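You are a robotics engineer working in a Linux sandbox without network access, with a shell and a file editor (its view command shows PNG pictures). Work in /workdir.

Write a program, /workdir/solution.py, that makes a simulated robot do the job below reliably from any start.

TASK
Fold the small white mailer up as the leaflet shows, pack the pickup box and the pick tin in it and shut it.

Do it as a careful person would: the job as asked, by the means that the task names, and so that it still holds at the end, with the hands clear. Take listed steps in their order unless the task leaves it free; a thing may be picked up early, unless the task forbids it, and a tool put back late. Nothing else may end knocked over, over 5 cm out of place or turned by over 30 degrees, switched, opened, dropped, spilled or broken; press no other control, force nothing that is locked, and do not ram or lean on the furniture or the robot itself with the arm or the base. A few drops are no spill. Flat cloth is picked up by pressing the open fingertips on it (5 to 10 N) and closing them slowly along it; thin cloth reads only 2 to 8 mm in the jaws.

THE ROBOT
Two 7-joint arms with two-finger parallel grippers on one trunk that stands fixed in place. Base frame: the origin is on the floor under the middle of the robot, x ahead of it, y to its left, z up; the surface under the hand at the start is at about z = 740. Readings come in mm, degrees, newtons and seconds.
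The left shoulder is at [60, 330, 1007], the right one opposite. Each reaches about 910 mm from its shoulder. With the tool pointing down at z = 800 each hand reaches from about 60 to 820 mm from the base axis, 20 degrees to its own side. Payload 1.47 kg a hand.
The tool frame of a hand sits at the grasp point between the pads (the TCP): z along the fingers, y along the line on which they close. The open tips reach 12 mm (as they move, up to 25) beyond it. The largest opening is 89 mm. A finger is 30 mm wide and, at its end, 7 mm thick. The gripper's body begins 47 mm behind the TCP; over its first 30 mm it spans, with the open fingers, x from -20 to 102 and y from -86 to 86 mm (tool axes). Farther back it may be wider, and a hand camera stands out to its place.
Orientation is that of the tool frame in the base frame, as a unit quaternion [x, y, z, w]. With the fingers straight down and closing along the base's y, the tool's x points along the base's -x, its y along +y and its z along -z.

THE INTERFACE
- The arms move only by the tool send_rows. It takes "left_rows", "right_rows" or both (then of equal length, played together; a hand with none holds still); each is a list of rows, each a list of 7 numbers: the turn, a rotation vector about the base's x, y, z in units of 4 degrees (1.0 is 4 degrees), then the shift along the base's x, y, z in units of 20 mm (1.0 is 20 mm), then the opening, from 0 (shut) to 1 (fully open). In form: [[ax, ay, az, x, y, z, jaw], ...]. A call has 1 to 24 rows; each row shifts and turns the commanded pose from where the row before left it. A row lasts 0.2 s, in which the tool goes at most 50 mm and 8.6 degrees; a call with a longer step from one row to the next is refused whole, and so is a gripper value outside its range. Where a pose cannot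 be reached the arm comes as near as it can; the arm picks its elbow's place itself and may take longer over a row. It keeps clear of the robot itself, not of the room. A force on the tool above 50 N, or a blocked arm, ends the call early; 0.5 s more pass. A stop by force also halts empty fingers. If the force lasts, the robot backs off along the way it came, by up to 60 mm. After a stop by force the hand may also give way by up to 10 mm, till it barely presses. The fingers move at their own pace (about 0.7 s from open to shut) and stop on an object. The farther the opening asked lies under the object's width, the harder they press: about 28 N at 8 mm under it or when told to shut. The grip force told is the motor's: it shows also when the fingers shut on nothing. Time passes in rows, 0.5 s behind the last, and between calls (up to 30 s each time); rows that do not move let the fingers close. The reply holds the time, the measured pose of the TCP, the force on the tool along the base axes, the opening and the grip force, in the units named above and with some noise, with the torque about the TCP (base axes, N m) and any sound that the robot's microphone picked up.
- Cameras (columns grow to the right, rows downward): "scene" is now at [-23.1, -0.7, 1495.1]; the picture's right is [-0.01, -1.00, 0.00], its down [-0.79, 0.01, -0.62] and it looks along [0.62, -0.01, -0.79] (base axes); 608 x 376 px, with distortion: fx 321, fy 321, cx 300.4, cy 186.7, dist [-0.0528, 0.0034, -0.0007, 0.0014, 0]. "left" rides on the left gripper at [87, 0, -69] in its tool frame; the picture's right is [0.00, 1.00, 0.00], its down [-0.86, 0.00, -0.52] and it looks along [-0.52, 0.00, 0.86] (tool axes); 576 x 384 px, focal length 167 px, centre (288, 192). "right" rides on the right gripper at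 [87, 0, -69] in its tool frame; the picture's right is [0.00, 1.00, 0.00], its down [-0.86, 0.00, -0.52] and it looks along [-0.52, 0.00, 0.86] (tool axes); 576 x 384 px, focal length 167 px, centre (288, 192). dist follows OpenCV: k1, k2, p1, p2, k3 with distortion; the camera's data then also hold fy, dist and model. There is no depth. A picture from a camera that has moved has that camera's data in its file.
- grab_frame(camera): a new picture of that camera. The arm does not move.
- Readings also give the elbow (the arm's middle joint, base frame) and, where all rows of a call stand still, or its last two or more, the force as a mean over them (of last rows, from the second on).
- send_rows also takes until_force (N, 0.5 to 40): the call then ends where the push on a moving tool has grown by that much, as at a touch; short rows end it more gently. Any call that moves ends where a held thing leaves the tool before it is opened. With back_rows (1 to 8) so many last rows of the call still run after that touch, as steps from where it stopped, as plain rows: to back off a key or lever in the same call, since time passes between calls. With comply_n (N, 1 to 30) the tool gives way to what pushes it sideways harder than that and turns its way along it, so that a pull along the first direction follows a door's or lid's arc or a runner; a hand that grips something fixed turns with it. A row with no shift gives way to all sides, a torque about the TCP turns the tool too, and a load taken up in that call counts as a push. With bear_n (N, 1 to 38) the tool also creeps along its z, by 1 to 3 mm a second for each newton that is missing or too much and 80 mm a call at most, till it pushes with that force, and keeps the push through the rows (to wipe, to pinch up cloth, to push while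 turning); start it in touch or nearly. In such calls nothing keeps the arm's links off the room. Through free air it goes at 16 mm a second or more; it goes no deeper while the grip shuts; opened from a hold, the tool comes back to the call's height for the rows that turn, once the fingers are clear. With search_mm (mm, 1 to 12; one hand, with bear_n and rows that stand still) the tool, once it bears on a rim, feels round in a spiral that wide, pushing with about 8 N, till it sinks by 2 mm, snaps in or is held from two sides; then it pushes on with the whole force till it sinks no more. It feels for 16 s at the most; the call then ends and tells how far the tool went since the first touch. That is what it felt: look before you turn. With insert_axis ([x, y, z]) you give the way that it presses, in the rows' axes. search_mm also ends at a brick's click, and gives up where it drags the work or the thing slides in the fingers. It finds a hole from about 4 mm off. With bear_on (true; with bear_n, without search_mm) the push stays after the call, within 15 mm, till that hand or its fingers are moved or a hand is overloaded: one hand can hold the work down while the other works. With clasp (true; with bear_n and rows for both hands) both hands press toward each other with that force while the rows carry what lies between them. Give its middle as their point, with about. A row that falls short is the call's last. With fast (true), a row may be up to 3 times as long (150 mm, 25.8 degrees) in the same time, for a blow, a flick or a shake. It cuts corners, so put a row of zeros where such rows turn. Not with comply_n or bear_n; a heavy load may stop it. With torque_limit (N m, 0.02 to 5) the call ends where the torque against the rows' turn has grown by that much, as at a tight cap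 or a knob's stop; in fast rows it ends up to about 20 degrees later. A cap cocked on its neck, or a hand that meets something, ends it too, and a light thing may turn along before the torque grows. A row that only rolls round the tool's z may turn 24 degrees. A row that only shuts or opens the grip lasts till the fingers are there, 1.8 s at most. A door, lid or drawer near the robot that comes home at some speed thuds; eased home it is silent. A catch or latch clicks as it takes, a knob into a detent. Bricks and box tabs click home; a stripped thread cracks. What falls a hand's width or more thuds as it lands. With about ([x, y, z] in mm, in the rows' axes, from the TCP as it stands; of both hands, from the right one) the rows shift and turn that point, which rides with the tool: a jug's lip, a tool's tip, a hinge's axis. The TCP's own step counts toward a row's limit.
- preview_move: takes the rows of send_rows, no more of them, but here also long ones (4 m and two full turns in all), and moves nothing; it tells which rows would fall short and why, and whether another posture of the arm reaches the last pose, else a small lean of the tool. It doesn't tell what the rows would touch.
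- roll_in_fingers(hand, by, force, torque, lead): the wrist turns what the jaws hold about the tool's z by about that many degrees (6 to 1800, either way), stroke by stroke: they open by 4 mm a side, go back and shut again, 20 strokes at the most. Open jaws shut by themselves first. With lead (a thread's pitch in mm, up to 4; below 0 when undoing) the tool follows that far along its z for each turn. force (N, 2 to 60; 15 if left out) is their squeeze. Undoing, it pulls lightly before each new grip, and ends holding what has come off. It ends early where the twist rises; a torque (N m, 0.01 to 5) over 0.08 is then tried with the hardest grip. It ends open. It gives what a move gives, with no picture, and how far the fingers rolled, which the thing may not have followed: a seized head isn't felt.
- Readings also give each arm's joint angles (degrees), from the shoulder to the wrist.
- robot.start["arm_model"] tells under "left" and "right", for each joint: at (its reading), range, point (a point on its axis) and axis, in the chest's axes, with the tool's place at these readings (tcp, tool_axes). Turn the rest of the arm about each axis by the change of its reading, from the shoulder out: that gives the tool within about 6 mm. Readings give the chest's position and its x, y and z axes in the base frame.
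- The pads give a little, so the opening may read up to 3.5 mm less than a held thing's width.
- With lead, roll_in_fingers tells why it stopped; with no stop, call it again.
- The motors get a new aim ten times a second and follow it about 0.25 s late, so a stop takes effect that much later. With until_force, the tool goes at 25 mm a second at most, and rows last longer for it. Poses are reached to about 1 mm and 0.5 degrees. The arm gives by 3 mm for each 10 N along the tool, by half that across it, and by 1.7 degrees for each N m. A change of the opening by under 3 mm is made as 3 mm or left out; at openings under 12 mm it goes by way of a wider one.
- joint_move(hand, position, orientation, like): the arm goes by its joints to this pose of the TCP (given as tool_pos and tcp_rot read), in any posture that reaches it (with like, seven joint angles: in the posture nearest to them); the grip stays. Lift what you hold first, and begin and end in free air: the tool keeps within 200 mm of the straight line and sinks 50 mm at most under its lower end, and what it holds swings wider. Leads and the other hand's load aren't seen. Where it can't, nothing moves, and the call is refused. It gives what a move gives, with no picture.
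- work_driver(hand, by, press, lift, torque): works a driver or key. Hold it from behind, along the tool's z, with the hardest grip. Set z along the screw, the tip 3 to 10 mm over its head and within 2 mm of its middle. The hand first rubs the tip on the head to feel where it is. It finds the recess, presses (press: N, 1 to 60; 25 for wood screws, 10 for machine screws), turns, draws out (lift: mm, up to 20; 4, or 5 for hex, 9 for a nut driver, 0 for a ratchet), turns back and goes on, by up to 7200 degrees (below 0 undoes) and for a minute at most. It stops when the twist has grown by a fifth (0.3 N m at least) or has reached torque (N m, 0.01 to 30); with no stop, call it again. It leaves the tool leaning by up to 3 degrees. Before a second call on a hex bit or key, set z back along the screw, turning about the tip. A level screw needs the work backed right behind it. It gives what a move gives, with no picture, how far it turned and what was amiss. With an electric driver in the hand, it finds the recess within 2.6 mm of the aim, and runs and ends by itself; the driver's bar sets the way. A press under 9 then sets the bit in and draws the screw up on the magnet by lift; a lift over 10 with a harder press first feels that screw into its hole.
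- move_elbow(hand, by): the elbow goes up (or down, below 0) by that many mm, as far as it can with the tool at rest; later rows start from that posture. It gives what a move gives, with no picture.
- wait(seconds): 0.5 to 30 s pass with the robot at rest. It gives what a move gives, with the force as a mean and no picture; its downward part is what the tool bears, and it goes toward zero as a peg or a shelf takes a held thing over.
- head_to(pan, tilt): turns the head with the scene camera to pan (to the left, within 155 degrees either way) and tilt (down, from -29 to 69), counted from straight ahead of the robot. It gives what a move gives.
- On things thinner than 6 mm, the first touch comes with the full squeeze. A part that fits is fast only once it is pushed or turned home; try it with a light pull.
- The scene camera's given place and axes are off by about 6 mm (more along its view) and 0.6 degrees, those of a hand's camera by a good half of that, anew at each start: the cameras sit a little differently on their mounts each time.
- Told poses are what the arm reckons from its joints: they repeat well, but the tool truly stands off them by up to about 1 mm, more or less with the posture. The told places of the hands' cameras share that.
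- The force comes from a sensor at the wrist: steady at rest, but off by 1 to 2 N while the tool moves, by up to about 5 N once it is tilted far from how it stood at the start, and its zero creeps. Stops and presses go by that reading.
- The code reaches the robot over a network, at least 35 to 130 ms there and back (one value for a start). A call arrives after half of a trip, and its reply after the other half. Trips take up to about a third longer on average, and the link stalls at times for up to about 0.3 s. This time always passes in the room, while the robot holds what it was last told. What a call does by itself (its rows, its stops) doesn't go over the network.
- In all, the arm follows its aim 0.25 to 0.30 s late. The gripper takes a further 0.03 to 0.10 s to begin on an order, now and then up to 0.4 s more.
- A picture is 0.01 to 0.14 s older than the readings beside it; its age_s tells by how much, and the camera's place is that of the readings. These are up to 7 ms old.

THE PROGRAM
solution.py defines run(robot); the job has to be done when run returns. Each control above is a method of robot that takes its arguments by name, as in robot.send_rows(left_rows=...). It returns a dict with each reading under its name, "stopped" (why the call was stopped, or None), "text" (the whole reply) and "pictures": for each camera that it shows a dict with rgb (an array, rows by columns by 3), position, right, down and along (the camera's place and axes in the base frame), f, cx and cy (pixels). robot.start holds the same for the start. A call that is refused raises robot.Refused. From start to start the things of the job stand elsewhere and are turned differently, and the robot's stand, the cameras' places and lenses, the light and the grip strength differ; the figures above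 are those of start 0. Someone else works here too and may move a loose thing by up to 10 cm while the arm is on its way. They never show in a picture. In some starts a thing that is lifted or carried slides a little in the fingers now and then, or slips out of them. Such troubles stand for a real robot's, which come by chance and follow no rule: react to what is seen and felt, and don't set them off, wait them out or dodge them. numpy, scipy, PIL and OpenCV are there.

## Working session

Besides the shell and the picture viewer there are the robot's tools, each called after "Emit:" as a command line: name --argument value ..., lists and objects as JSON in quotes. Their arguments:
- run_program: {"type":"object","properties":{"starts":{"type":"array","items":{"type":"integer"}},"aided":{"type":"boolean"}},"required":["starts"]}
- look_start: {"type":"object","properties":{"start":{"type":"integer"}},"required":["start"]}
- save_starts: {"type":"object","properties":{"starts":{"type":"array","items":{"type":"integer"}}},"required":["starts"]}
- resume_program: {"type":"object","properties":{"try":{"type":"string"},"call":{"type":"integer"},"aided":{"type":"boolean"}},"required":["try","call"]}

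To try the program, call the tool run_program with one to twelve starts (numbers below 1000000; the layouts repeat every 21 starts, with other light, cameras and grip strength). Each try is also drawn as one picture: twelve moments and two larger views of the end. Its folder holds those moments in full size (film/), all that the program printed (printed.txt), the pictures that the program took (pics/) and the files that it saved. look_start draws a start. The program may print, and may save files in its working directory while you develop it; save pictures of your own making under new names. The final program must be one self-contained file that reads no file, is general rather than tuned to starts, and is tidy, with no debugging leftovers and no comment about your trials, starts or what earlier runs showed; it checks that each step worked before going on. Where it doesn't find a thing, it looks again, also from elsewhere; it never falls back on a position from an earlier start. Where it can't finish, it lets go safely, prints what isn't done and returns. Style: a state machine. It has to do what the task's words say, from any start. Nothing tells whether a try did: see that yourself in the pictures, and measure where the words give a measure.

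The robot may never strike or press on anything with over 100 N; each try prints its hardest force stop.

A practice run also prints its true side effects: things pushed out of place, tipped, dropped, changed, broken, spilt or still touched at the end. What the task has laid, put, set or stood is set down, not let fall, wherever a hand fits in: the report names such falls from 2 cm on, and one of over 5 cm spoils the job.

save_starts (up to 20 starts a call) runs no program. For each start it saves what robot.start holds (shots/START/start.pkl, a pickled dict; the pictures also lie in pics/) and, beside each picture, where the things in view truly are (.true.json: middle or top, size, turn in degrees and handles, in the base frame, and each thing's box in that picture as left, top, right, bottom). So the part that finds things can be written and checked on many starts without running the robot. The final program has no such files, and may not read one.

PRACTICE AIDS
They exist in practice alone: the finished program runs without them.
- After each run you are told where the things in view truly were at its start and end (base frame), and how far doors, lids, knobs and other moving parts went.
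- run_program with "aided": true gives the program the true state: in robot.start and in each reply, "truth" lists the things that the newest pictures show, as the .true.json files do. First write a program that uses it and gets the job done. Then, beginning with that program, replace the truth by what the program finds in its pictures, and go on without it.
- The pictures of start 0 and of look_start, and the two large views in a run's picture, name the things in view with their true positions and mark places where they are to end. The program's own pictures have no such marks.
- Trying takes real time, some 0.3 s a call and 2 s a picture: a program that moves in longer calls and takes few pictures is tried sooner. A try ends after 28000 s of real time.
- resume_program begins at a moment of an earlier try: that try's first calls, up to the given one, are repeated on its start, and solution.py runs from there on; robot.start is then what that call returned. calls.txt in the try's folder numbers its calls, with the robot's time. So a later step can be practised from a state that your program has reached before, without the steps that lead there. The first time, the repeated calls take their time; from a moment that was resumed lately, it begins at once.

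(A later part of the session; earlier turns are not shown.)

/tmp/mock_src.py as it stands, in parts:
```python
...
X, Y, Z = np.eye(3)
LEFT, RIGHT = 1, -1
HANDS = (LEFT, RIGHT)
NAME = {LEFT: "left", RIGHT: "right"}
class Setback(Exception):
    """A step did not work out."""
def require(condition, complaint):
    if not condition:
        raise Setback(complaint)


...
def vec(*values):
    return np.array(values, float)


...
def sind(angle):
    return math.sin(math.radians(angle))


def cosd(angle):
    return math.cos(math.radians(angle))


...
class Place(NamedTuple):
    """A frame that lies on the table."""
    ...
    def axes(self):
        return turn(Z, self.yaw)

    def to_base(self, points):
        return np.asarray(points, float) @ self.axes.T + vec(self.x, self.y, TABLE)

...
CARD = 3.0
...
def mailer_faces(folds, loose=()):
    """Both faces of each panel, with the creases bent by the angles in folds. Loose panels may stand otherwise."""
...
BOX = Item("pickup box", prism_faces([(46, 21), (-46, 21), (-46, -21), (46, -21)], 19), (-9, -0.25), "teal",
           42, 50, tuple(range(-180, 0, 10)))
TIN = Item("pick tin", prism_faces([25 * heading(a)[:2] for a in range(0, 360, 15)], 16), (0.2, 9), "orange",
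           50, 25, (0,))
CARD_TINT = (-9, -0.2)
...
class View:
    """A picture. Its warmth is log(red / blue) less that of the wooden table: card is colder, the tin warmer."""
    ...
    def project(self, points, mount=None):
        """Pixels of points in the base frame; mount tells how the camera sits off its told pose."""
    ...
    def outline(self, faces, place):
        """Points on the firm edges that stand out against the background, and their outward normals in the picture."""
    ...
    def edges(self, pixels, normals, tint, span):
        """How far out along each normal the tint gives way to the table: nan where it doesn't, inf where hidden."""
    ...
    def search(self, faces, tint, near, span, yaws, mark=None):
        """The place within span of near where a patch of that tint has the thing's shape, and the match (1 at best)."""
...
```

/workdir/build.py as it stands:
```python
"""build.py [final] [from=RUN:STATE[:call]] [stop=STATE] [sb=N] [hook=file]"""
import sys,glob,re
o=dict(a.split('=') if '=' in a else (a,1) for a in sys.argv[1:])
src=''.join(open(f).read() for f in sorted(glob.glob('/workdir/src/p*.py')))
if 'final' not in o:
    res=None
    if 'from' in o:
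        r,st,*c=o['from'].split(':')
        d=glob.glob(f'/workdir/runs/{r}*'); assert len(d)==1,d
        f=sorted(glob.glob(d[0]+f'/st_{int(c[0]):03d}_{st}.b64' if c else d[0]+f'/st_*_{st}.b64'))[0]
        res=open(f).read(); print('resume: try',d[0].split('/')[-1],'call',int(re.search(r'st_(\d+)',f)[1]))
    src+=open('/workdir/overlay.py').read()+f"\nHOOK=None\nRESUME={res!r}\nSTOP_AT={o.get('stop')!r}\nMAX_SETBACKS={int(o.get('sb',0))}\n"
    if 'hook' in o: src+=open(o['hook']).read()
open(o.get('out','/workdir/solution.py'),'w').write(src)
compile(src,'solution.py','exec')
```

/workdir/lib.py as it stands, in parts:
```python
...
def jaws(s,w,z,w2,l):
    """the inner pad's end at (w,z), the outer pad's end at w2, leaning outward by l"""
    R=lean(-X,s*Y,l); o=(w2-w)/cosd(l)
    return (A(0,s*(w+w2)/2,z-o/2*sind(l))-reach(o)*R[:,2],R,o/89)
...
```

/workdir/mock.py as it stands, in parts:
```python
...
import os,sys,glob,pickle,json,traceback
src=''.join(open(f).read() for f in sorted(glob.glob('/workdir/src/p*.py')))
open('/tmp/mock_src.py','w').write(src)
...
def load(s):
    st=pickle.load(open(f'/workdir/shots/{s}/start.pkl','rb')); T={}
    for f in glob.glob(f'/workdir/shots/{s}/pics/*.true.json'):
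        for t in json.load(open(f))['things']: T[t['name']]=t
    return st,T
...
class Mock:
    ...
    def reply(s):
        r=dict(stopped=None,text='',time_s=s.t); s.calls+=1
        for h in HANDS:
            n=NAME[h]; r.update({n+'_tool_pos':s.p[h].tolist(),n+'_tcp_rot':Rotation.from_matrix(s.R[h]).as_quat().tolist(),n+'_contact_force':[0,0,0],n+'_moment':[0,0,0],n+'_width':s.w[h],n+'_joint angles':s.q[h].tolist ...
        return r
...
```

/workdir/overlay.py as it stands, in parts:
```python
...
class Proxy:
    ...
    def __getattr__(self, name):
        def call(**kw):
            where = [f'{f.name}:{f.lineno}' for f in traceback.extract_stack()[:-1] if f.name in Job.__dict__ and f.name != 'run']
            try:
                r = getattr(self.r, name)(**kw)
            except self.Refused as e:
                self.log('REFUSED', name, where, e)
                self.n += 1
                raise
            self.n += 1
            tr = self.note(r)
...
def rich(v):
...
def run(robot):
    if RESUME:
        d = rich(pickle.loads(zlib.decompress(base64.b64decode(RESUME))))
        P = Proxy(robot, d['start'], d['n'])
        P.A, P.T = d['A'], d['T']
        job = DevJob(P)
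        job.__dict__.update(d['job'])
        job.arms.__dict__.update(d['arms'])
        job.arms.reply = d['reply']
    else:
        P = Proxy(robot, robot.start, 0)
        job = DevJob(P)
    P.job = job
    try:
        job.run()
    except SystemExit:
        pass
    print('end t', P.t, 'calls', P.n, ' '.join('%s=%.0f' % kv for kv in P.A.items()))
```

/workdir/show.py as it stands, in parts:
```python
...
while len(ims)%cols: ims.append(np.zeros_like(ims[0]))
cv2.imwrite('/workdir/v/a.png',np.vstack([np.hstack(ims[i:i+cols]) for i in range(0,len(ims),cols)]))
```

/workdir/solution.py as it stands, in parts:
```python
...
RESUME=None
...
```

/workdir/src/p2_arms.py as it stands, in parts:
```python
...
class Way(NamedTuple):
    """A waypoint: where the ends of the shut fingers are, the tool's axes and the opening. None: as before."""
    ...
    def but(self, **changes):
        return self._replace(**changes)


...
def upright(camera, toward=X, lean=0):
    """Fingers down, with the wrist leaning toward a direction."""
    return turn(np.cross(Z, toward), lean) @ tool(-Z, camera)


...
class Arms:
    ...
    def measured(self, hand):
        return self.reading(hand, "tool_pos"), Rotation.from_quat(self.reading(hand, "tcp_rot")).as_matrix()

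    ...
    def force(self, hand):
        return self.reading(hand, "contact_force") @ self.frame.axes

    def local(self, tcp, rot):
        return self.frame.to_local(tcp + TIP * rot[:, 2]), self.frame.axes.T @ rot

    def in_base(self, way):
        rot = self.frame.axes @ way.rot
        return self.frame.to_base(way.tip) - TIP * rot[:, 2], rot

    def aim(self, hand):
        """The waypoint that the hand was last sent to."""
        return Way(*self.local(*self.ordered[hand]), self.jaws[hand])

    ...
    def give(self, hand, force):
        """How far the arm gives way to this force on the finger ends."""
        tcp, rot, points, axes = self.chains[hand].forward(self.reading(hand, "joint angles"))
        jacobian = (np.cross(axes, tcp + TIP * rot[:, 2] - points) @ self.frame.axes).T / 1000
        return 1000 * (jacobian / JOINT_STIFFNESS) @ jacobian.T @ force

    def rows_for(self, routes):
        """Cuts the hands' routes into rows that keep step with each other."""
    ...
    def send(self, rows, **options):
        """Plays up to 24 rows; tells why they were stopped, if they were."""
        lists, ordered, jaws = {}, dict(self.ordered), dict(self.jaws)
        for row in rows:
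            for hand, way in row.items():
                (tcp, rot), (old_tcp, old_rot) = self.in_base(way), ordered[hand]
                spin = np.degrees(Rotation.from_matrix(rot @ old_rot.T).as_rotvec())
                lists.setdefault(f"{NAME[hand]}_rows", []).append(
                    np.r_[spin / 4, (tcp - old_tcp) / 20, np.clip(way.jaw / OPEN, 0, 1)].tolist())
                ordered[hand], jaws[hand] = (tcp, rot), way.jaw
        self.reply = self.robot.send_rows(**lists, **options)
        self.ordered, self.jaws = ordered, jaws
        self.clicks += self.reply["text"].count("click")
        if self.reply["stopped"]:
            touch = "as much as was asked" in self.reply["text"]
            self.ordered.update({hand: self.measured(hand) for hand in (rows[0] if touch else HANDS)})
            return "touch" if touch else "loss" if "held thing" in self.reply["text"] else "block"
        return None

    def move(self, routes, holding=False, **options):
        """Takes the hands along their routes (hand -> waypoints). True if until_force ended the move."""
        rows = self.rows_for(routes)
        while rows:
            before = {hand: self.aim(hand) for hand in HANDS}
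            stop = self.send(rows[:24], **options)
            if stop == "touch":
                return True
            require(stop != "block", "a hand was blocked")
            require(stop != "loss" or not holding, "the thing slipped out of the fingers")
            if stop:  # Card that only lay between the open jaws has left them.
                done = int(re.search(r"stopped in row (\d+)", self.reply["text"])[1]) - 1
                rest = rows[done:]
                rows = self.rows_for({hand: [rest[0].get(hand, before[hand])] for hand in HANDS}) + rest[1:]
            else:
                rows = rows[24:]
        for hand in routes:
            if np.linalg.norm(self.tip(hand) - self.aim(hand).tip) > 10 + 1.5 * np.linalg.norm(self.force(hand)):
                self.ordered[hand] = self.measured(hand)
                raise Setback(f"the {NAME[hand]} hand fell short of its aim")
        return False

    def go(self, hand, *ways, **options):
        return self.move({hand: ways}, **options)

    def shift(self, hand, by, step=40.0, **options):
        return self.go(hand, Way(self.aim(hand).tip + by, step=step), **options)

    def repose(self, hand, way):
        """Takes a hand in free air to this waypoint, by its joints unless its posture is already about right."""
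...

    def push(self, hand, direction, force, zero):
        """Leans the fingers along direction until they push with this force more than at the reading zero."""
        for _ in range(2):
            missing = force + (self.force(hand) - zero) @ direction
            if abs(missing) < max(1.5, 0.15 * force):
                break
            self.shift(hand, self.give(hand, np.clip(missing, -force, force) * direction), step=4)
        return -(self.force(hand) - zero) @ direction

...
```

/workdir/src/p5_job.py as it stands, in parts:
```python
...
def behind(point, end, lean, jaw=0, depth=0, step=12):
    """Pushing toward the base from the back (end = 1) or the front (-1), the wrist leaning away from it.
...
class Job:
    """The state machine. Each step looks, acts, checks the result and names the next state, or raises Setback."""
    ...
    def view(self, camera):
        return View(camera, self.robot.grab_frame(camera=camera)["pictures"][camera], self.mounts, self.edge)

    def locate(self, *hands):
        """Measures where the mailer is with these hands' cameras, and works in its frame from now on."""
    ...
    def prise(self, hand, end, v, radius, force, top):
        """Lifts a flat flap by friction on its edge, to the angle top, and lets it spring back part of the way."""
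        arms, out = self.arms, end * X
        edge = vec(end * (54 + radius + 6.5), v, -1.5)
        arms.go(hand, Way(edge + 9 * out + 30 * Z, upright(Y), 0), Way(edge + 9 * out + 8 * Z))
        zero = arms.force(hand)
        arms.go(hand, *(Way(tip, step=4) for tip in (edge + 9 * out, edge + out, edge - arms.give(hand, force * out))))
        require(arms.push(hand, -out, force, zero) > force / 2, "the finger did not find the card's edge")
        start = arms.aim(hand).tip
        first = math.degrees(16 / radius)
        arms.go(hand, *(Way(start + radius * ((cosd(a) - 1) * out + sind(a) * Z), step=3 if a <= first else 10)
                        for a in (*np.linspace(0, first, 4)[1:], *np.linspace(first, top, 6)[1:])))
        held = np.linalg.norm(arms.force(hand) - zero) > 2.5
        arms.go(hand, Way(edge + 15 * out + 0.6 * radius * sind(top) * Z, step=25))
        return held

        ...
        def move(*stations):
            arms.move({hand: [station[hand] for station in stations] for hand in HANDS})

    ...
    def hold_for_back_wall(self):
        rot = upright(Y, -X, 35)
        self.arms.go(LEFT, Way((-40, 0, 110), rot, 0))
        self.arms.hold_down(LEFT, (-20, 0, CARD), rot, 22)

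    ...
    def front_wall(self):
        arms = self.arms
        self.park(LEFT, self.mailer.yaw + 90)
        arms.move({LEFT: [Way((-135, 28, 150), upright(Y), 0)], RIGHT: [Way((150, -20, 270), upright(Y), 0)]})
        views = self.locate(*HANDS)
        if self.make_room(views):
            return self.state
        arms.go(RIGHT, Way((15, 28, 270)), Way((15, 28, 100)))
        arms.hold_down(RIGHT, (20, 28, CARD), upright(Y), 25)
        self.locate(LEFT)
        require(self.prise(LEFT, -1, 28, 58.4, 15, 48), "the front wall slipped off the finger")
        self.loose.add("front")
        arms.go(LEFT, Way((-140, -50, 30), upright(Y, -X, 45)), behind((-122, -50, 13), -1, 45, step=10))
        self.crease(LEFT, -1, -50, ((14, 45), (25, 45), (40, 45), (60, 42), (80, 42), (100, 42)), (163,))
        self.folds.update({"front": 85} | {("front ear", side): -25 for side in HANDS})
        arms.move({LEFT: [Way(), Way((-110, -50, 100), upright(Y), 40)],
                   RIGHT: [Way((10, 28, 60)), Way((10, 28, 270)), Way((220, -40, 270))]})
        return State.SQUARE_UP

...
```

```bash
cd /workdir; python3 - <<'E'
p=open('src/p2_arms.py').read()
a=p.index("    def move(self, routes"); b=p.index("    def go(self, hand")
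p=p[:a]+'''    def move(self, routes, holding=False, **options):
        """Takes the hands along their routes (hand -> waypoints). True if until_force ended the move."""
        rows, jolts = self.rows_for(routes), 0
        while rows:
            before = {hand: self.aim(hand) for hand in HANDS}
            bearing = [hand for hand in HANDS if hand not in routes and np.linalg.norm(self.force(hand)) > 8]
            stop = self.send(rows[:24], **options)
            if stop == "touch":
                return True
            if stop is None:
                rows = rows[24:]
                continue
            # The move goes on after a jolt to the hand that holds the mailer down, or when loose card left the jaws.
            row, name = re.search(r"stopped in row (\\d+) \\((\\w+) hand", self.reply["text"]).groups()
            if stop == "block":
                jolts += 1
                require(jolts < 3 and name in map(NAME.get, bearing), f"the {name} hand was blocked")
            else:
                require(not holding, "the thing slipped out of the fingers")
            rest = rows[max(int(row) - 1 - (stop == "block"), 0):]
            still = {hand: [before[hand].but(step=4)] for hand in HANDS if hand not in routes}
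            rows = self.rows_for({hand: [Way()] * len(still) + [rest[0][hand]] for hand in routes} | still) + rest[1:]
        for hand in routes:
            if np.linalg.norm(self.tip(hand) - self.aim(hand).tip) > 10 + 1.5 * np.linalg.norm(self.force(hand)):
                self.ordered[hand] = self.measured(hand)
                raise Setback(f"the {NAME[hand]} hand fell short of its aim")
        return False

'''+p[b:]
p=p.replace('''        lists, ordered, jaws = {}, dict(self.ordered), dict(self.jaws)
        for row in rows:
            for hand, way in row.items():
                (tcp, rot), (old_tcp, old_rot) = self.in_base(way), ordered[hand]
''','''        lists, ordered, jaws = {}, dict(self.ordered), dict(self.jaws)
        for row in rows:
            for hand in rows[0]:
                way = row.get(hand) or Way(*self.local(*ordered[hand]), jaws[hand])
                (tcp, rot), (old_tcp, old_rot) = self.in_base(way), ordered[hand]
''')
a=p.index("    def push(self, hand")
p=p[:a]+'''    def push(self, hand, force, zero, along=np.eye(3)):
        """Leans the fingers on what they touch until they exert this force, as far as it lies along these axes."""
        size = np.linalg.norm(force)
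        for _ in range(3):
            missing = along.T @ along @ (force + self.force(hand) - zero)
            if np.linalg.norm(missing) < max(1.5, 0.12 * size):
                break
            self.shift(hand, self.give(hand, missing * min(1, size / np.linalg.norm(missing))), step=4)
        return (zero - self.force(hand)) @ force / size

    def hold_down(self, hand, point, rot, force, sideways=(0, 0)):
        """Presses the shut fingers down on the card at this point."""
        tip = np.asarray(point, float) + (15 * abs(rot[2, 0]) + 1.5 * abs(rot[2, 1])) * Z
        self.go(hand, Way(tip + 22 * Z, rot, 0), Way(tip + 9 * Z, step=14))
        zero = self.force(hand)
        self.go(hand, Way(tip + 3 * Z), Way(tip - self.give(hand, force * Z), step=6))
        require(self.push(hand, vec(*sideways, -force), zero) > force / 2 and abs(self.tip(hand)[2] - tip[2]) < 8,
                "the fingers did not come to bear on the mailer")
'''
open('src/p2_arms.py','w').write(p)
p=open('src/p5_job.py').read()
p=p.replace("arms.push(hand, -out, force, zero)","arms.push(hand, -force * out, zero, X[None])")
p=p.replace("self.arms.hold_down(LEFT, (-20, 0, CARD), rot, 22)","self.arms.hold_down(LEFT, (-20, 0, CARD), rot, 18, (3, 0))")
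p=p.replace("arms.hold_down(RIGHT, (20, 28, CARD), upright(Y), 25)","arms.hold_down(RIGHT, (20, 28, CARD), upright(Y), 23, (-6, 0))")
open('src/p5_job.py','w').write(p)

p=open('overlay.py').read()
p=p.replace('''        d = rich(pickle.loads(zlib.decompress(base64.b64decode(RESUME))))
''','''        ds = [rich(pickle.loads(zlib.decompress(base64.b64decode(r)))) for r in RESUME]
        d = min(ds, key=lambda d: sum(np.abs(np.subtract(d['reply'][k], robot.start[k])).sum() for k in ('left_tool_pos', 'right_tool_pos')))
''')
p=p.replace("if f.name in Job.__dict__ and f.name != 'run']","if f.name in Job.__dict__ and f.name not in ('run', 'step', 'view')]")
open('overlay.py','w').write(p)
p=open('build.py').read()
p=p.replace("""        r,st,*c=o['from'].split(':')
        d=glob.glob(f'/workdir/runs/{r}*'); assert len(d)==1,d
        f=sorted(glob.glob(d[0]+f'/st_{int(c[0]):03d}_{st}.b64' if c else d[0]+f'/st_*_{st}.b64'))[0]
        res=open(f).read(); print('resume: try',d[0].split('/')[-1],'call',int(re.search(r'st_(\\d+)',f)[1]))
""","""      res=[]
      for spec in o['from'].split(','):
        r,st,*c=spec.split(':')
        for d in glob.glob(f'/workdir/runs/{r}*'):
          for f in sorted(glob.glob(d+f'/st_{int(c[0]):03d}_{st}.b64' if c else d+f'/st_*_{st}.b64'))[:1]:
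            res.append(open(f).read()); print('resume: try',d.split('/')[-1],'call',int(re.search(r'/st_(\\d+)',f)[1]))
""")
open('build.py','w').write(p)
E
cat > h1.py <<'E'

def lift_lid(self):
    arms = self.arms
    arms.move({LEFT: [Way((-60, 60, 150), upright(Y), 0)], RIGHT: [Way((200, -40, 150), upright(Y), 0)]})
    self.locate(*HANDS)
    self.hold_for_back_wall()
    self.locate(RIGHT)
    def pad(u, z, lean, depth=0, step=12): return behind((u, 0, z), 1, lean, 70, depth, step)
    arms.go(RIGHT, pad(282, 40, 9, step=40), pad(282, 9, 9, step=15))
    zero = arms.force(RIGHT)
    arms.go(RIGHT, pad(282, -0.5, 9, step=4), pad(271, -0.5, 9, step=4))
    arms.shift(RIGHT, arms.give(RIGHT, -5 * X) - X, step=4)
    arms.push(RIGHT, -6 * X, zero, X[None])
    off = arms.aim(RIGHT).tip - pad(270, 0, 9).tip
    def arc(a, lean, depth, step=10, k=1):
        w = pad(90 + 180 * cosd(a), 180 * sind(a), lean, depth, step)
        return w.but(tip=w.tip + k * off)
    for a, l, d in ((3, 9, 0), (8, 12, 0), (15, 16, 0), (24, 22, 2), (34, 28, 8), (44, 32, 16), (52, 34, 24)):
        arms.go(RIGHT, arc(a, l, d))
    arms.go(RIGHT, Way(jaw=0))
    self.view('right')
    raise SystemExit
Job.lift_lid = lift_lid
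E
python3 build.py from=046:LIFT_LID hook=h1.py
```

```text
resume: try 046_start16 call 20
resume: try 046_start0 call 20
resume: try 046_start9 call 38
```

Emit:
resume_program --try "046_start0" --call 20 --aided true

```text
start 0: the program ran to its end; ended at 51 s after 23 calls; force stops 0; side effects: pk box is still touched; pk box flap is still touched; picture: runs/047_start0/film.png
truly, at the start (base frame, mm): small white mailer middle [568.0, -66.0, 741.0], turned -94.0 degrees; pickup box middle [579.0, 262.0, 749.0], turned -73.0 degrees; small white mailer inside top [572.0, -66.0, 743.0], turned -94.0 degrees; pick tin middle [594.0, -343.0, 748.0], turned -3.0 degrees; small white mailer right inner wall middle [555.0, -248.0, 741.0], turned to 0.0 degrees (shut 90.0, open 0.0); small white mailer right wall top middle [557.0, -216.0, 741.0], turned to 0.0 degrees (shut 90.0, open 0.0); small white mailer right outer wall middle [560.0, -183.0, 741.0], turned to -0.0 degrees (shut 90.0, open 0.0); small white mailer right front ear middle [478.0, -168.0, 741.0], turned to -0.0 degrees (shut 90.0, open 0.0); small white mailer right back ear middle [642.0, -180.0, 741.0], turned to 0.0 degrees (shut 90.0, open 0.0); small white mailer front wall middle [485.0, -59.0, 741.0], turned to 0.0 degrees (shut 90.0, open 0.0); small white mailer right lid wing middle [726.0, -176.0, 741.0], turned to 0.0 degrees (shut 90.0, open 0.0); small white mailer back wall middle [652.0, -72.0, 741.0], turned to -0.0 degrees (shut 90.0, open 0.0); small white mailer lid middle [733.0, -78.0, 741.0], turned to -0.0 degrees (shut 90.0, open 0.0); lamp jewel middle [448.0, -230.0, 585.0], turned -90.0 degrees; small white mailer left front ear middle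 [494.0, 49.0, 741.0], turned to -0.0 degrees (shut 90.0, open 0.0); amplifier chassis middle [520.0, 455.0, 624.0], turned -90.0 degrees
truly, at the end (base frame, mm): small white mailer middle [492.0, 16.0, 741.0], turned -154.0 degrees; pickup box middle [579.0, 262.0, 749.0], turned -73.0 degrees; small white mailer inside top [494.0, 12.0, 743.0], turned -154.0 degrees; pick tin middle [594.0, -343.0, 748.0], turned -3.0 degrees; small white mailer tuck flap middle [560.0, -123.0, 880.0], turned to -16.4 degrees (shut 90.0, open 0.0); small white mailer front wall middle [456.0, 91.0, 741.0], turned to 0.0 degrees (shut 90.0, open 0.0); small white mailer lid middle [547.0, -97.0, 808.0], turned to 57.3 degrees (shut 90.0, open 0.0); small white mailer back wall middle [528.0, -59.0, 750.0], turned to 16.2 degrees (shut 90.0, open 0.0); small white mailer right front ear middle [359.0, 42.0, 742.0], turned to 0.0 degrees (shut 90.0, open 0.0); small white mailer left front ear middle [554.0, 137.0, 742.0], turned to 0.2 degrees (shut 90.0, open 0.0); small white mailer right outer wall middle [386.0, -36.0, 741.0], turned to 0.0 degrees (shut 90.0, open 0.0); small white mailer left outer wall middle [598.0, 67.0, 742.0], turned to 0.0 degrees (shut 90.0, open 0.0); small white mailer right lid wing middle [458.0, -140.0, 809.0], turned to 0.0 degrees (shut 90.0, open 0.0); small white mailer left lid wing middle [636.0, -54.0, 809.0], turned to 0.0 degrees (shut 90.0, open 0.0); small white mailer right wall top middle [356.0, -50.0, 742.0], turned to 0.1 degrees (shut 90.0, open 0.0); small white mailer left wall top middle [628.0, 81.0, 742.0], turned to 0.0 degrees (shut 90.0, open 0.0)
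truly, parts that move: small white mailer right inner wall turns from 90 (shut) to 0 (open) degrees: 0 at the start, 0 to 0 on the way, 0 at the end; small white mailer right wall top turns from 90 (shut) to 0 (open) degrees: 0 at the start, 0 to 0.1 on the way, 0.1 at the end; small white mailer right outer wall turns from 90 (shut) to 0 (open) degrees: -0 at the start, -0 to -0 on the way, 0 at the end; small white mailer right front ear turns from 90 (shut) to 0 (open) degrees: -0 at the start, -0 to -0 on the way, 0 at the end; small white mailer right back ear turns from 90 (shut) to 0 (open) degrees: 0 at the start, 0 to 0.6 on the way, 0.6 at the end; small white mailer front wall turns from 90 (shut) to 0 (open) degrees: 0 at the start, 0 to 0 on the way, 0 at the end; small white mailer right lid wing turns from 90 (shut) to 0 (open) degrees: 0 at the start, 0 to 0 on the way, 0 at the end; small white mailer back wall turns from 90 (shut) to 0 (open) degrees: -0 at the start, -0 to 16.3 on the way, 16.2 at the end
end t 50.9 calls 43 L=57 T=-16 B=16
```

```bash
cd /workdir; cut -c1-200 runs/047*/log.txt; python3 show.py
```

```text
===== LIFT_LID after call 20 
21 27.4 lift_lid:1587  |L -60.4,59.3,149.7 F-0.1,-0.2,-0.6 w0.0 |R 200.5,-38.9,150.2 F0.1,0.4,-0.2 w0.0 # 
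22 27.4 locate:1541>locate:874 left # 
23 27.4 locate:1541>locate:874 right # 
   fit ['left', 'right'] 34 493.3,15.0,-64.3 share 0.88
   locate: err 0.1,0.2,-0.3 before -0.4,-1.0,-0.5 
24 29.5 lift_lid:1589>hold_for_back_wall:1100  |L -40.7,-0.1,109.8 F-0.6,0.1,0.1 w0.0 # 
25 30.9 lift_lid:1589>hold_for_back_wall:1101  |L -19.9,0.2,13.1 F-0.7,-0.1,0.2 w0.0 # 
26 32.4 lift_lid:1589>hold_for_back_wall:1101  |L -20.5,0.3,5.2 F2.2,2.6,14.8 w0.0 # M@493,15,741,-64,0
27 33.2 lift_lid:1589>hold_for_back_wall:1101  |L -20.5,0.3,5.1 F-1.4,2.2,15.8 w0.0 # 
28 34.0 lift_lid:1589>hold_for_back_wall:1101  |L -20.5,0.2,5.1 F-1.0,0.8,15.8 w0.0 # 
29 34.8 lift_lid:1589>hold_for_back_wall:1101  |L -20.5,0.2,5.1 F-2.5,1.3,16.7 w0.0 # 
30 34.8 locate:1541>locate:874 right # 
   fit ['right'] 34 493.1,13.5,-64.5 share 0.93
   locate: err 1.4,-0.5,-0.5 before 0.1,0.2,-0.3 
31 37.0 lift_lid:1592  |l -21.8,0.9,5.1 F-2.4,1.4,16.7 w0.0 |R 247.1,1.0,8.6 F0.2,0.6,-0.2 w70.0 # 
32 38.8 lift_lid:1594  |l -21.8,0.9,5.1 F-2.3,1.3,16.7 w0.0 |R 237.7,1.2,0.8 F1.9,-0.0,3.0 w70.8 # 
33 39.8 lift_lid:1595  |l -21.8,0.9,5.1 F-2.5,1.3,16.7 w0.0 |R 232.4,2.2,0.5 F3.0,-0.4,4.2 w71.2 # 
34 40.8 lift_lid:1596  |l -21.8,0.9,5.1 F-2.6,1.3,16.8 w0.0 |R 231.6,2.4,0.1 F6.9,-0.3,3.8 w71.5 # 
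35 41.6 lift_lid:1602  |l -22.0,0.9,5.1 F-3.2,1.2,17.5 w0.0 |R 231.2,1.1,6.8 F7.8,1.0,-0.1 w71.5 # L=2
36 42.7 lift_lid:1602  |l -22.2,0.8,5.1 F-3.3,1.4,17.5 w0.0 |R 229.8,0.9,24.0 F7.0,0.7,0.0 w71.5 # M@492,15,741,-64,0 T=1 L=4 B=3
37 43.9 lift_lid:1602  |l -22.2,0.8,5.1 F-3.0,1.6,17.3 w0.0 |R 225.7,0.5,48.9 F7.3,-0.2,0.7 w71.5 # T=4 L=8 B=5
38 45.4 lift_lid:1602  |l -22.3,0.8,5.0 F-3.6,1.1,17.9 w0.0 |R 217.3,0.5,78.0 F8.4,-0.1,1.6 w72.0 # T=7 L=14 B=7
39 46.8 lift_lid:1602  |l -22.5,0.7,5.1 F-3.9,1.0,17.7 w0.0 |R 200.6,1.0,105.7 F8.3,-1.0,3.6 w72.0 # T=10 L=33 B=-0
40 48.2 lift_lid:1602  |l -22.9,0.7,5.1 F-3.8,1.0,17.5 w0.0 |R 180.8,1.7,128.8 F11.6,-3.0,9.9 w72.8 # M@492,16,741,-64,0 T=16 L=42
41 49.4 lift_lid:1602  |l -22.9,0.7,5.0 F-4.2,0.6,17.9 w0.0 |R 145.8,0.8,134.2 F1.7,0.7,-0.8 w70.5 # T=4 L=45 B=12
42 50.9 lift_lid:1603  |l -22.9,0.7,5.0 F-4.2,0.9,17.9 w0.0 |R 147.6,0.4,134.4 F3.2,-0.2,-0.6 w3.2 # T=-16 L=57 B=16
43 50.9 lift_lid:1604 right # 
/workdir/runs/047_start0 ['025_right', '027_left', '028_right', '037_right', '052_right']
```

```bash
cd /workdir; cat > fr.py <<'E'
"""helpers to replay saved frames offline"""
import sys,glob,pickle
exec(''.join(open(f).read() for f in sorted(glob.glob('/workdir/src/p*.py'))))
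np.set_printoptions(precision=1,suppress=True,linewidth=200)
def frames(run):
    out={}
    for d in sorted(glob.glob(f'/workdir/runs/{run}*')):
        f=open(d+'/frames.pkl','rb')
        while True:
            try: r=pickle.load(f); out[r['n']]=r
            except EOFError: break
        return out
def view(r): return View(r['camera'],r['pic'],dict(r['mounts']),r['edge'])
def true(r,name='small white mailer'):
    v=r['T'][name]; return Place(v[0],v[1],v[3])
def draw(v,faces,tint,place,sc=2,crop=None,span=3,flip=True):
    im=cv2.resize(v.picture['rgb'][...,::-1],None,fx=sc,fy=sc,interpolation=cv2.INTER_CUBIC)
    pts,n=v.outline(faces,place)
    px=v.project(place.to_base(pts)) if len(pts) else np.zeros((0,2))
    f=v.edges(px,n,tint,span) if len(pts) else []
    for p,k,e in zip(px,n,f):
        q=tuple(((p+.5)*sc).astype(int))
        cv2.circle(im,q,1,(255,0,0) if np.isinf(e) else (0,0,255) if np.isnan(e) else (0,255,0) if abs(e)<1.3 else (0,255,255),-1)
    if crop:
        c=((v.project(place.to_base(vec(0,0,8))[None])[0])*sc).astype(int); im=cv2.copyMakeBorder(im,*[2000]*4,0)
        im=im[c[1]+2000-crop:c[1]+2000+crop,c[0]+2000-crop:c[0]+2000+crop]
    return im[::-1,::-1].copy() if flip and v.camera!='scene' else im
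def grid(ims,cols,path='/workdir/v/a.png'):
    h=max(i.shape[0] for i in ims); w=max(i.shape[1] for i in ims)
    ims=[cv2.copyMakeBorder(i,0,h-i.shape[0],0,w-i.shape[1],0) for i in ims]
    while len(ims)%cols: ims.append(np.zeros_like(ims[0]))
    cv2.imwrite(path,np.vstack([np.hstack(ims[i:i+cols]) for i in range(0,len(ims),cols)]))
E
python3 - <<'E'
exec(open('/workdir/fr.py').read())
ims=[]
F=frames('046_start9')
for n in (17+1,20): ims.append(draw(view(F[n]),BOX.faces,BOX.tint,true(F[n],'pickup box'),3,200))
ims.append(draw(view(F[41]),TIN.faces,TIN.tint,true(F[41],'pick tin'),5,200))
F=frames('046_start16')
ims.append(draw(view(F[23]),TIN.faces,TIN.tint,true(F[23],'pick tin'),5,200))
a=np.hstack(ims)
b=np.hstack([draw(view(F[n]),mailer_faces({}),CARD_TINT,true(F[n]),1.39)[:533,:800] for n in (14,15)])
cv2.imwrite('/workdir/v/a.png',np.vstack([a,b]))
E
```

```text
(no output)
```

View /workdir/v/a.png

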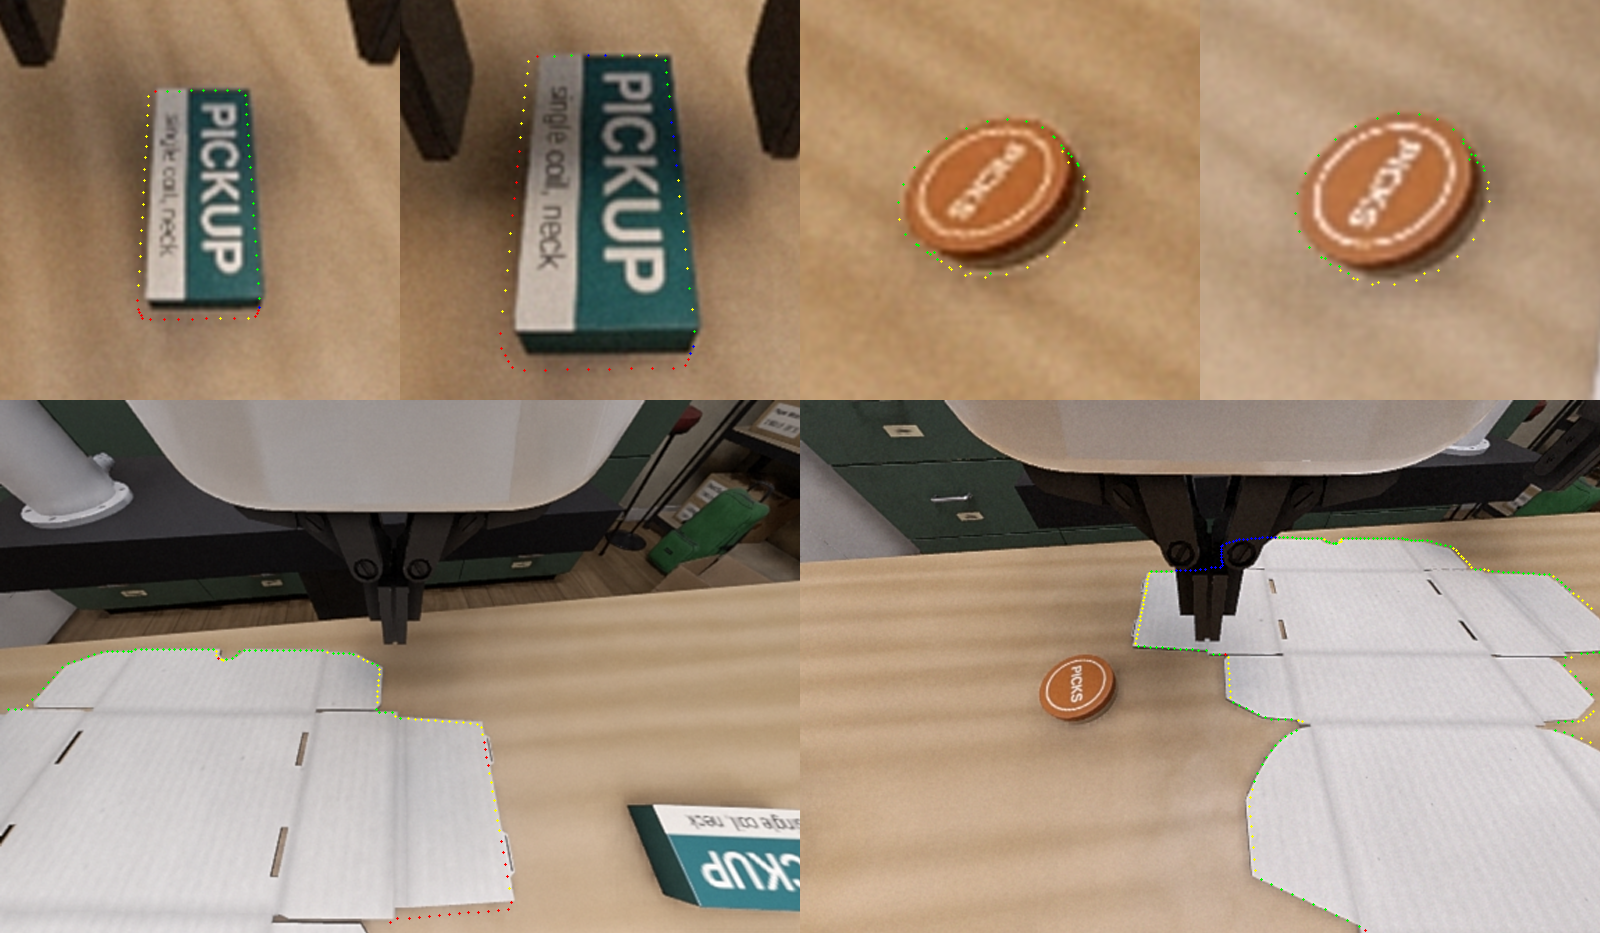

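```bash
cd /workdir; cat > cal.py <<'E'
exec(open('/workdir/fr.py').read())
for run in ('046_start16','046_start0','046_start9'):
    F=frames(run); faces=mailer_faces({})
    for cam in ('left','right'):
        R=[r for n,r in F.items() if r['camera']==cam and not r['folds']]
        V=[view(r) for r in R]; print(run,cam,len(V),{k:v for k,v in R[0]['pic'].items() if k in('f','cx','cy','fy','dist','model','age_s')},'mount',R[-1]['mounts'][cam])
        base=dict(V[0].picture)
        def setl(x):
            for v in V: v.picture=dict(v.picture,f=base['f']*(1+x[6]/100),dist=[x[7]/100,0,0,0,0],cx=base['cx']+x[8],cy=base['cy']+x[9])
        for free in ([],[6],[6,7],[6,7,8,9]):
            x=np.r_[R[-1]['mounts'][cam],np.zeros(4),np.zeros(3*len(V))]
            w=np.r_[[.15]*3,[1.2]*3,[.01 if i in free else 100 for i in range(6,10)],[3,3,3]*len(V)]
            pl=lambda x,i:Place(*(np.array(true(R[i]))+x[10+3*i:13+3*i]))
            O=[v.outline(faces,true(r)) for v,r in zip(V,R)]
            for span in (8,4,3):
                setl(x); M=[]
                for i,v in enumerate(V):
                    p,n=O[i]; px=v.project(pl(x,i).to_base(p),x[:6]); f=v.edges(px,n,CARD_TINT,span); g=np.isfinite(f); M.append((p[g],(px+n*np.nan_to_num(f,posinf=0)[:,None])[g],n[g]))
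                def res(x):
                    setl(x); return np.concatenate([((v.project(pl(x,i).to_base(M[i][0]),x[:6])-M[i][1])*M[i][2]).sum(1) for i,v in enumerate(V)]+[x*w])
                x=least_squares(res,x,loss='soft_l1',f_scale=.7,max_nfev=12).x
            e=res(x)[:-len(x)]
            print('   ',free,'mad %.2f mean %.2f'%(np.median(np.abs(e)),e.mean()),np.round(x[:10],2))
E
python3 cal.py
```

```text
046_start16 left 6 {'f': 166.9, 'cx': 288.0, 'cy': 192.0, 'age_s': 0.116} mount [ 5.5 -3.   6.3  0.1 -0.5  0.3]
    [] mad 0.28 mean -0.02 [ 2.1 -1.6  7.   0.2 -0.1  0.1  0.   0.  -0.   0. ]
    [6] mad 0.26 mean -0.01 [ 2.5 -0.3 10.1  0.5 -0.1  0.1  1.3  0.  -0.   0. ]
    [6, 7] mad 0.25 mean -0.01 [ 2.9 -0.7 10.7  0.4 -0.2  0.1  1.4  0.3  0.   0. ]
    [6, 7, 8, 9] mad 0.25 mean -0.01 [ 2.  -1.6 13.   0.9 -0.3  0.2  2.1  0.3  0.8  2.1]
046_start16 right 7 {'f': 166.9, 'cx': 288.0, 'cy': 192.0, 'age_s': 0.125} mount [-3.6 -2.2 -6.7 -0.   0.   0.4]
    [] mad 0.30 mean 0.01 [-1.  -1.4 -6.5  0.1  0.1  0.1  0.   0.   0.   0. ]
    [6] mad 0.29 mean 0.03 [-1.1 -0.4 -3.8  0.3  0.2  0.1  1.3  0.   0.   0. ]
    [6, 7] mad 0.29 mean 0.04 [-1.6 -0.8 -3.4  0.2  0.3  0.1  1.4  0.2  0.   0. ]
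    [6, 7, 8, 9] mad 0.28 mean 0.05 [-2.1 -1.8 -3.3  0.5 -0.1  0.1  1.2 -0.1  1.5  1.3]
046_start0 left 6 {'f': 166.9, 'cx': 288.0, 'cy': 192.0, 'age_s': 0.042} mount [ 2.   1.5 -3.7 -0.3 -0.  -0.2]
    [] mad 0.30 mean -0.03 [-1.  -0.2 -3.1 -0.4  0.1  0.1  0.   0.  -0.   0. ]
    [6] mad 0.29 mean -0.01 [-0.6  1.4 -0.2 -0.1  0.   0.1  1.4  0.   0.   0. ]
    [6, 7] mad 0.28 mean -0.01 [-0.1  1.1  0.2 -0.2 -0.1  0.1  1.5  0.2  0.   0. ]
    [6, 7, 8, 9] mad 0.27 mean -0.01 [-1.3  0.6  2.2  0.2 -0.3  0.1  2.1  0.4  1.4  1.4]
046_start0 right 7 {'f': 166.9, 'cx': 288.0, 'cy': 192.0, 'age_s': 0.029} mount [ -3.9  -4.4 -10.   -0.    0.2  -0. ]
    [] mad 0.31 mean 0.02 [-1.2 -3.6 -8.7 -0.  -0.2  0.2  0.   0.   0.   0. ]
    [6] mad 0.27 mean 0.04 [-1.3 -2.6 -6.4  0.2 -0.1  0.2  1.1  0.   0.   0. ]
    [6, 7] mad 0.28 mean 0.05 [-1.7 -2.9 -5.9  0.1 -0.   0.2  1.2  0.2  0.   0. ]
    [6, 7, 8, 9] mad 0.28 mean 0.05 [-2.1 -4.  -5.9  0.3 -0.3  0.2  1.  -0.1  1.1  1.1]
046_start9 left 9 {'f': 166.9, 'cx': 288.0, 'cy': 192.0, 'age_s': 0.098} mount [ 0.4 -2.2 -3.1 -0.2  0.2 -0.5]Traceback (most recent call last):
  File "/workdir/cal.py", line 18, in <module>
    p,n=O[i]; px=v.project(pl(x,i).to_base(p),x[:6]); f=v.edges(px,n,CARD_TINT,span); g=np.isfinite(f); M.append((p[g],(px+n*np.nan_to_num(f,posinf=0)[:,None])[g],n[g]))
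                                                        ~~~~~~~^^^^^^^^^^^^^^^^^^^^^
  File "<string>", line 524, in edges
  File "<string>", line 432, in sampled
cv2.error: OpenCV(4.12.0) /io/opencv/modules/imgproc/src/imgwarp.cpp:1703: error: (-215:Assertion failed) !_map1.empty() in function 'remap'
```

```bash
cd /workdir; cat >> fr.py <<'E'
def recs(run):
    f=open(sorted(glob.glob(f'/workdir/runs/{run}*'))[0]+'/rec.pkl','rb'); out={}
    while True:
        try: r=pickle.load(f); out[r[0]]=r[1:]
        except EOFError: return out
E
python3 - <<'E'
exec(open('/workdir/fr.py').read())
R=recs('046_start16'); F=frames('046_start16')
print(R[6][2].keys())
for n,r in F.items():
    if r['camera']=='scene': continue
    h=r['camera']; m=max(k for k in R if k<n and R[k][0]!='grab_frame'); a=R[m][2]
    Rm=Rotation.from_quat(a[h+'_tcp_rot']).as_matrix(); 
    print(n,h,r['pic']['age_s'],np.array(r['pic']['position'])-(a[h+'_tool_pos']+Rm@vec(87,0,-69)), R[n][2].get('time_s'), a['time_s'])
E
cat > cal2.py <<'E'
exec(open('/workdir/fr.py').read())
# per-view camera offset against a common mount, with the true pose
for run in ('046_start16','046_start0','046_start9'):
    F=frames(run); faces=mailer_faces({})
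    for cam in ('left','right'):
        for n,r in F.items():
            if r['camera']!=cam or r['folds']: continue
            v=view(r); p,nn=v.outline(faces,true(r))
            if len(p)<50: continue
            x=F[max(F)]['mounts'][cam].copy(); x0=x.copy()
            for span in (8,4,3):
                px=v.project(true(r).to_base(p),x); f=v.edges(px,nn,CARD_TINT,span); g=np.isfinite(f); q=(px+nn*np.nan_to_num(f,posinf=0)[:,None])[g]
                res=lambda x:np.r_[((v.project(true(r).to_base(p[g]),x)-q)*nn[g]).sum(1),x*.01]
                x=least_squares(res,x,loss='soft_l1',f_scale=.7).x
            print(run,cam,n,g.sum(),'age',r['pic']['age_s'],'z %.0f'%(v.position[2]-740),np.round(x[:3],1),'%5.2f %5.2f %5.2f'%tuple(x[3:]),'mad %.2f'%np.median(np.abs(res(x))))
E
python3 cal2.py
```

```text
dict_keys(['stopped', 'text', 'taken', 'truth'])
6 left 0.116 [-0.1 -1.5 -0.8] None 15.0
7 right 0.125 [ 0.3 -0.2  1.2] None 15.0
9 left 0.12 [-0.6 -0.8 -0.9] None 18.8
10 right 0.129 [ 0.1 -0.2  1.1] None 18.8
11 left 0.112 [-0.7 -0.7 -1. ] None 18.8
12 right 0.11 [ 0.1 -0.2  1.2] None 18.8
14 left 0.139 [-0.5 -1.1 -1.1] None 21.7
15 right 0.104 [-0.4 -0.1  1. ] None 21.7
19 left 0.138 [-0.2 -0.8 -0.7] None 28.6
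20 right 0.104 [ 0.4 -0.1  1.7] None 28.6
22 left 0.118 [-0.4 -1.  -1.1] None 32.1
23 right 0.117 [ 0.3 -0.4  1.4] None 32.1
28 right 0.128 [-0.2 -0.5  1.6] None 38.3
47 left 0.137 [-0.5 -1.3 -0.9] None 80.0
48 right 0.103 [ 0.  -0.3  1.6] None 80.0
52 left 0.108 [-0.5 -1.3 -1. ] None 85.8
046_start16 left 6 251 age 0.116 z 262 [ 5.3 -3.   6.7] -0.00 -0.51  0.14 mad 0.20
046_start16 left 9 216 age 0.12 z 262 [ 2.6 -2.   5.6]  0.12 -0.16  0.29 mad 0.22
046_start16 left 11 225 age 0.112 z 262 [ 3.3 -2.3  5.2]  0.04 -0.27  0.28 mad 0.23
046_start16 left 14 126 age 0.139 z 162 [ 1.1 -3.5  8.8] -0.39  0.12  0.22 mad 0.25
046_start16 left 19 119 age 0.138 z 242 [-1.6 -1.   8.1]  0.22  0.59  0.26 mad 0.17
046_start16 left 22 248 age 0.118 z 242 [ 4.4 -3.1  5.3] -0.21 -0.44 -0.24 mad 0.23
046_start16 right 7 250 age 0.125 z 265 [-4.5 -3.6 -7.7] -0.05  0.26  0.25 mad 0.20
046_start16 right 10 238 age 0.129 z 264 [-0.4 -0.7 -7.4]  0.08  0.07  0.31 mad 0.26
046_start16 right 12 239 age 0.11 z 264 [-0.5 -0.7 -7.6]  0.07  0.09  0.31 mad 0.24
046_start16 right 15 196 age 0.104 z 163 [-1.1 -1.7 -6.3]  0.14  0.11  0.24 mad 0.24
046_start16 right 20 237 age 0.104 z 244 [-3.7 -2.1 -8.5]  0.04  0.41  0.02 mad 0.29
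046_start16 right 23 158 age 0.117 z 244 [ 0.5 -4.6 -6. ] -0.41  0.00 -0.37 mad 0.33
046_start16 right 28 148 age 0.128 z 244 [ 0.5 -3.9 -5.7] -0.33  0.02 -0.38 mad 0.32
046_start0 left 6 255 age 0.042 z 262 [ 6.  -1.9 -4.2] -0.70 -0.60  0.27 mad 0.19
046_start0 left 9 230 age 0.015 z 262 [-1.6 -1.  -4.1] -0.54  0.05  0.47 mad 0.25
046_start0 left 11 232 age 0.024 z 262 [-1.6 -1.  -4. ] -0.54  0.05  0.47 mad 0.23
046_start0 left 14 126 age 0.041 z 162 [-2.4 -2.1 -2.3] -0.72  0.20  0.31 mad 0.23
046_start0 left 19 119 age 0.037 z 242 [-4.3  2.8 -1.2]  0.13  0.28  0.58 mad 0.23
046_start0 left 22 254 age 0.04 z 242 [ 4.  -1.8 -5.1] -0.74 -0.51  0.17 mad 0.23
046_start0 right 7 249 age 0.029 z 264 [-2.1 -5.5 -9.6] -0.25 -0.04  0.41 mad 0.19
046_start0 right 10 226 age 0.025 z 264 [-1.1 -1.8 -9.3]  0.14 -0.24  0.40 mad 0.23
046_start0 right 12 225 age 0.021 z 264 [-0.9 -1.9 -9.3]  0.13 -0.25  0.39 mad 0.26
046_start0 right 15 185 age 0.018 z 164 [-1.4 -4.4 -8.7] -0.11 -0.18  0.41 mad 0.25
046_start0 right 20 231 age 0.014 z 244 [-0.  -3.7 -9. ] -0.12 -0.23  0.38 mad 0.29
046_start0 right 23 155 age 0.017 z 244 [ 0.5 -5.9 -7.5] -0.58 -0.51  0.11 mad 0.34
046_start0 right 29 143 age 0.032 z 244 [ 0.3 -5.6 -7.3] -0.55 -0.47  0.02 mad 0.33
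046_start9 left 6 255 age 0.098 z 262 [ 0.7 -3.8 -3.6] -0.26  0.10 -0.21 mad 0.16
046_start9 left 9 229 age 0.094 z 263 [-3.8 -0.7 -3. ]  0.02  0.30 -0.26 mad 0.28
046_start9 left 11 229 age 0.068 z 263 [-3.9 -0.6 -2.9]  0.02  0.32 -0.27 mad 0.27
046_start9 left 29 260 age 0.091 z 343 [ 0.4 -5.9 -5.4] -0.37  0.06 -0.28 mad 0.14
046_start9 left 32 121 age 0.068 z 162 [-4.8 -1.6 -1.3] -0.17  0.55 -0.34 mad 0.26
046_start9 left 37 113 age 0.099 z 242 [-5.8  0.  -1.3]  0.27  0.19  0.34 mad 0.25
046_start9 left 40 252 age 0.085 z 242 [ 1.8 -3.  -4.5] -0.26 -0.43  0.06 mad 0.24
046_start9 right 7 253 age 0.079 z 264 [-0.7 -1.3 -3.4] -0.08  0.14  0.10 mad 0.20
046_start9 right 10 232 age 0.074 z 265 [ 1.5  1.4 -2.5]  0.22 -0.01  0.13 mad 0.28
046_start9 right 12 230 age 0.082 z 265 [ 1.7  1.3 -2.4]  0.21 -0.05  0.12 mad 0.29
046_start9 right 30 216 age 0.072 z 345 [-1.4 -2.5 -5.1] -0.09  0.21  0.08 mad 0.12
046_start9 right 33 199 age 0.092 z 164 [ 0.3 -0.3 -3.1]  0.14  0.14  0.16 mad 0.26
046_start9 right 38 237 age 0.09 z 245 [ 2.9  0.9 -2.5] -0.02 -0.25  0.62 mad 0.26
046_start9 right 41 162 age 0.099 z 245 [ 3.4 -0.2 -0.3] -0.33 -0.51  0.43 mad 0.33
046_start9 right 46 152 age 0.082 z 244 [ 3.1 -0.3  0.3] -0.37 -0.48  0.28 mad 0.34
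```

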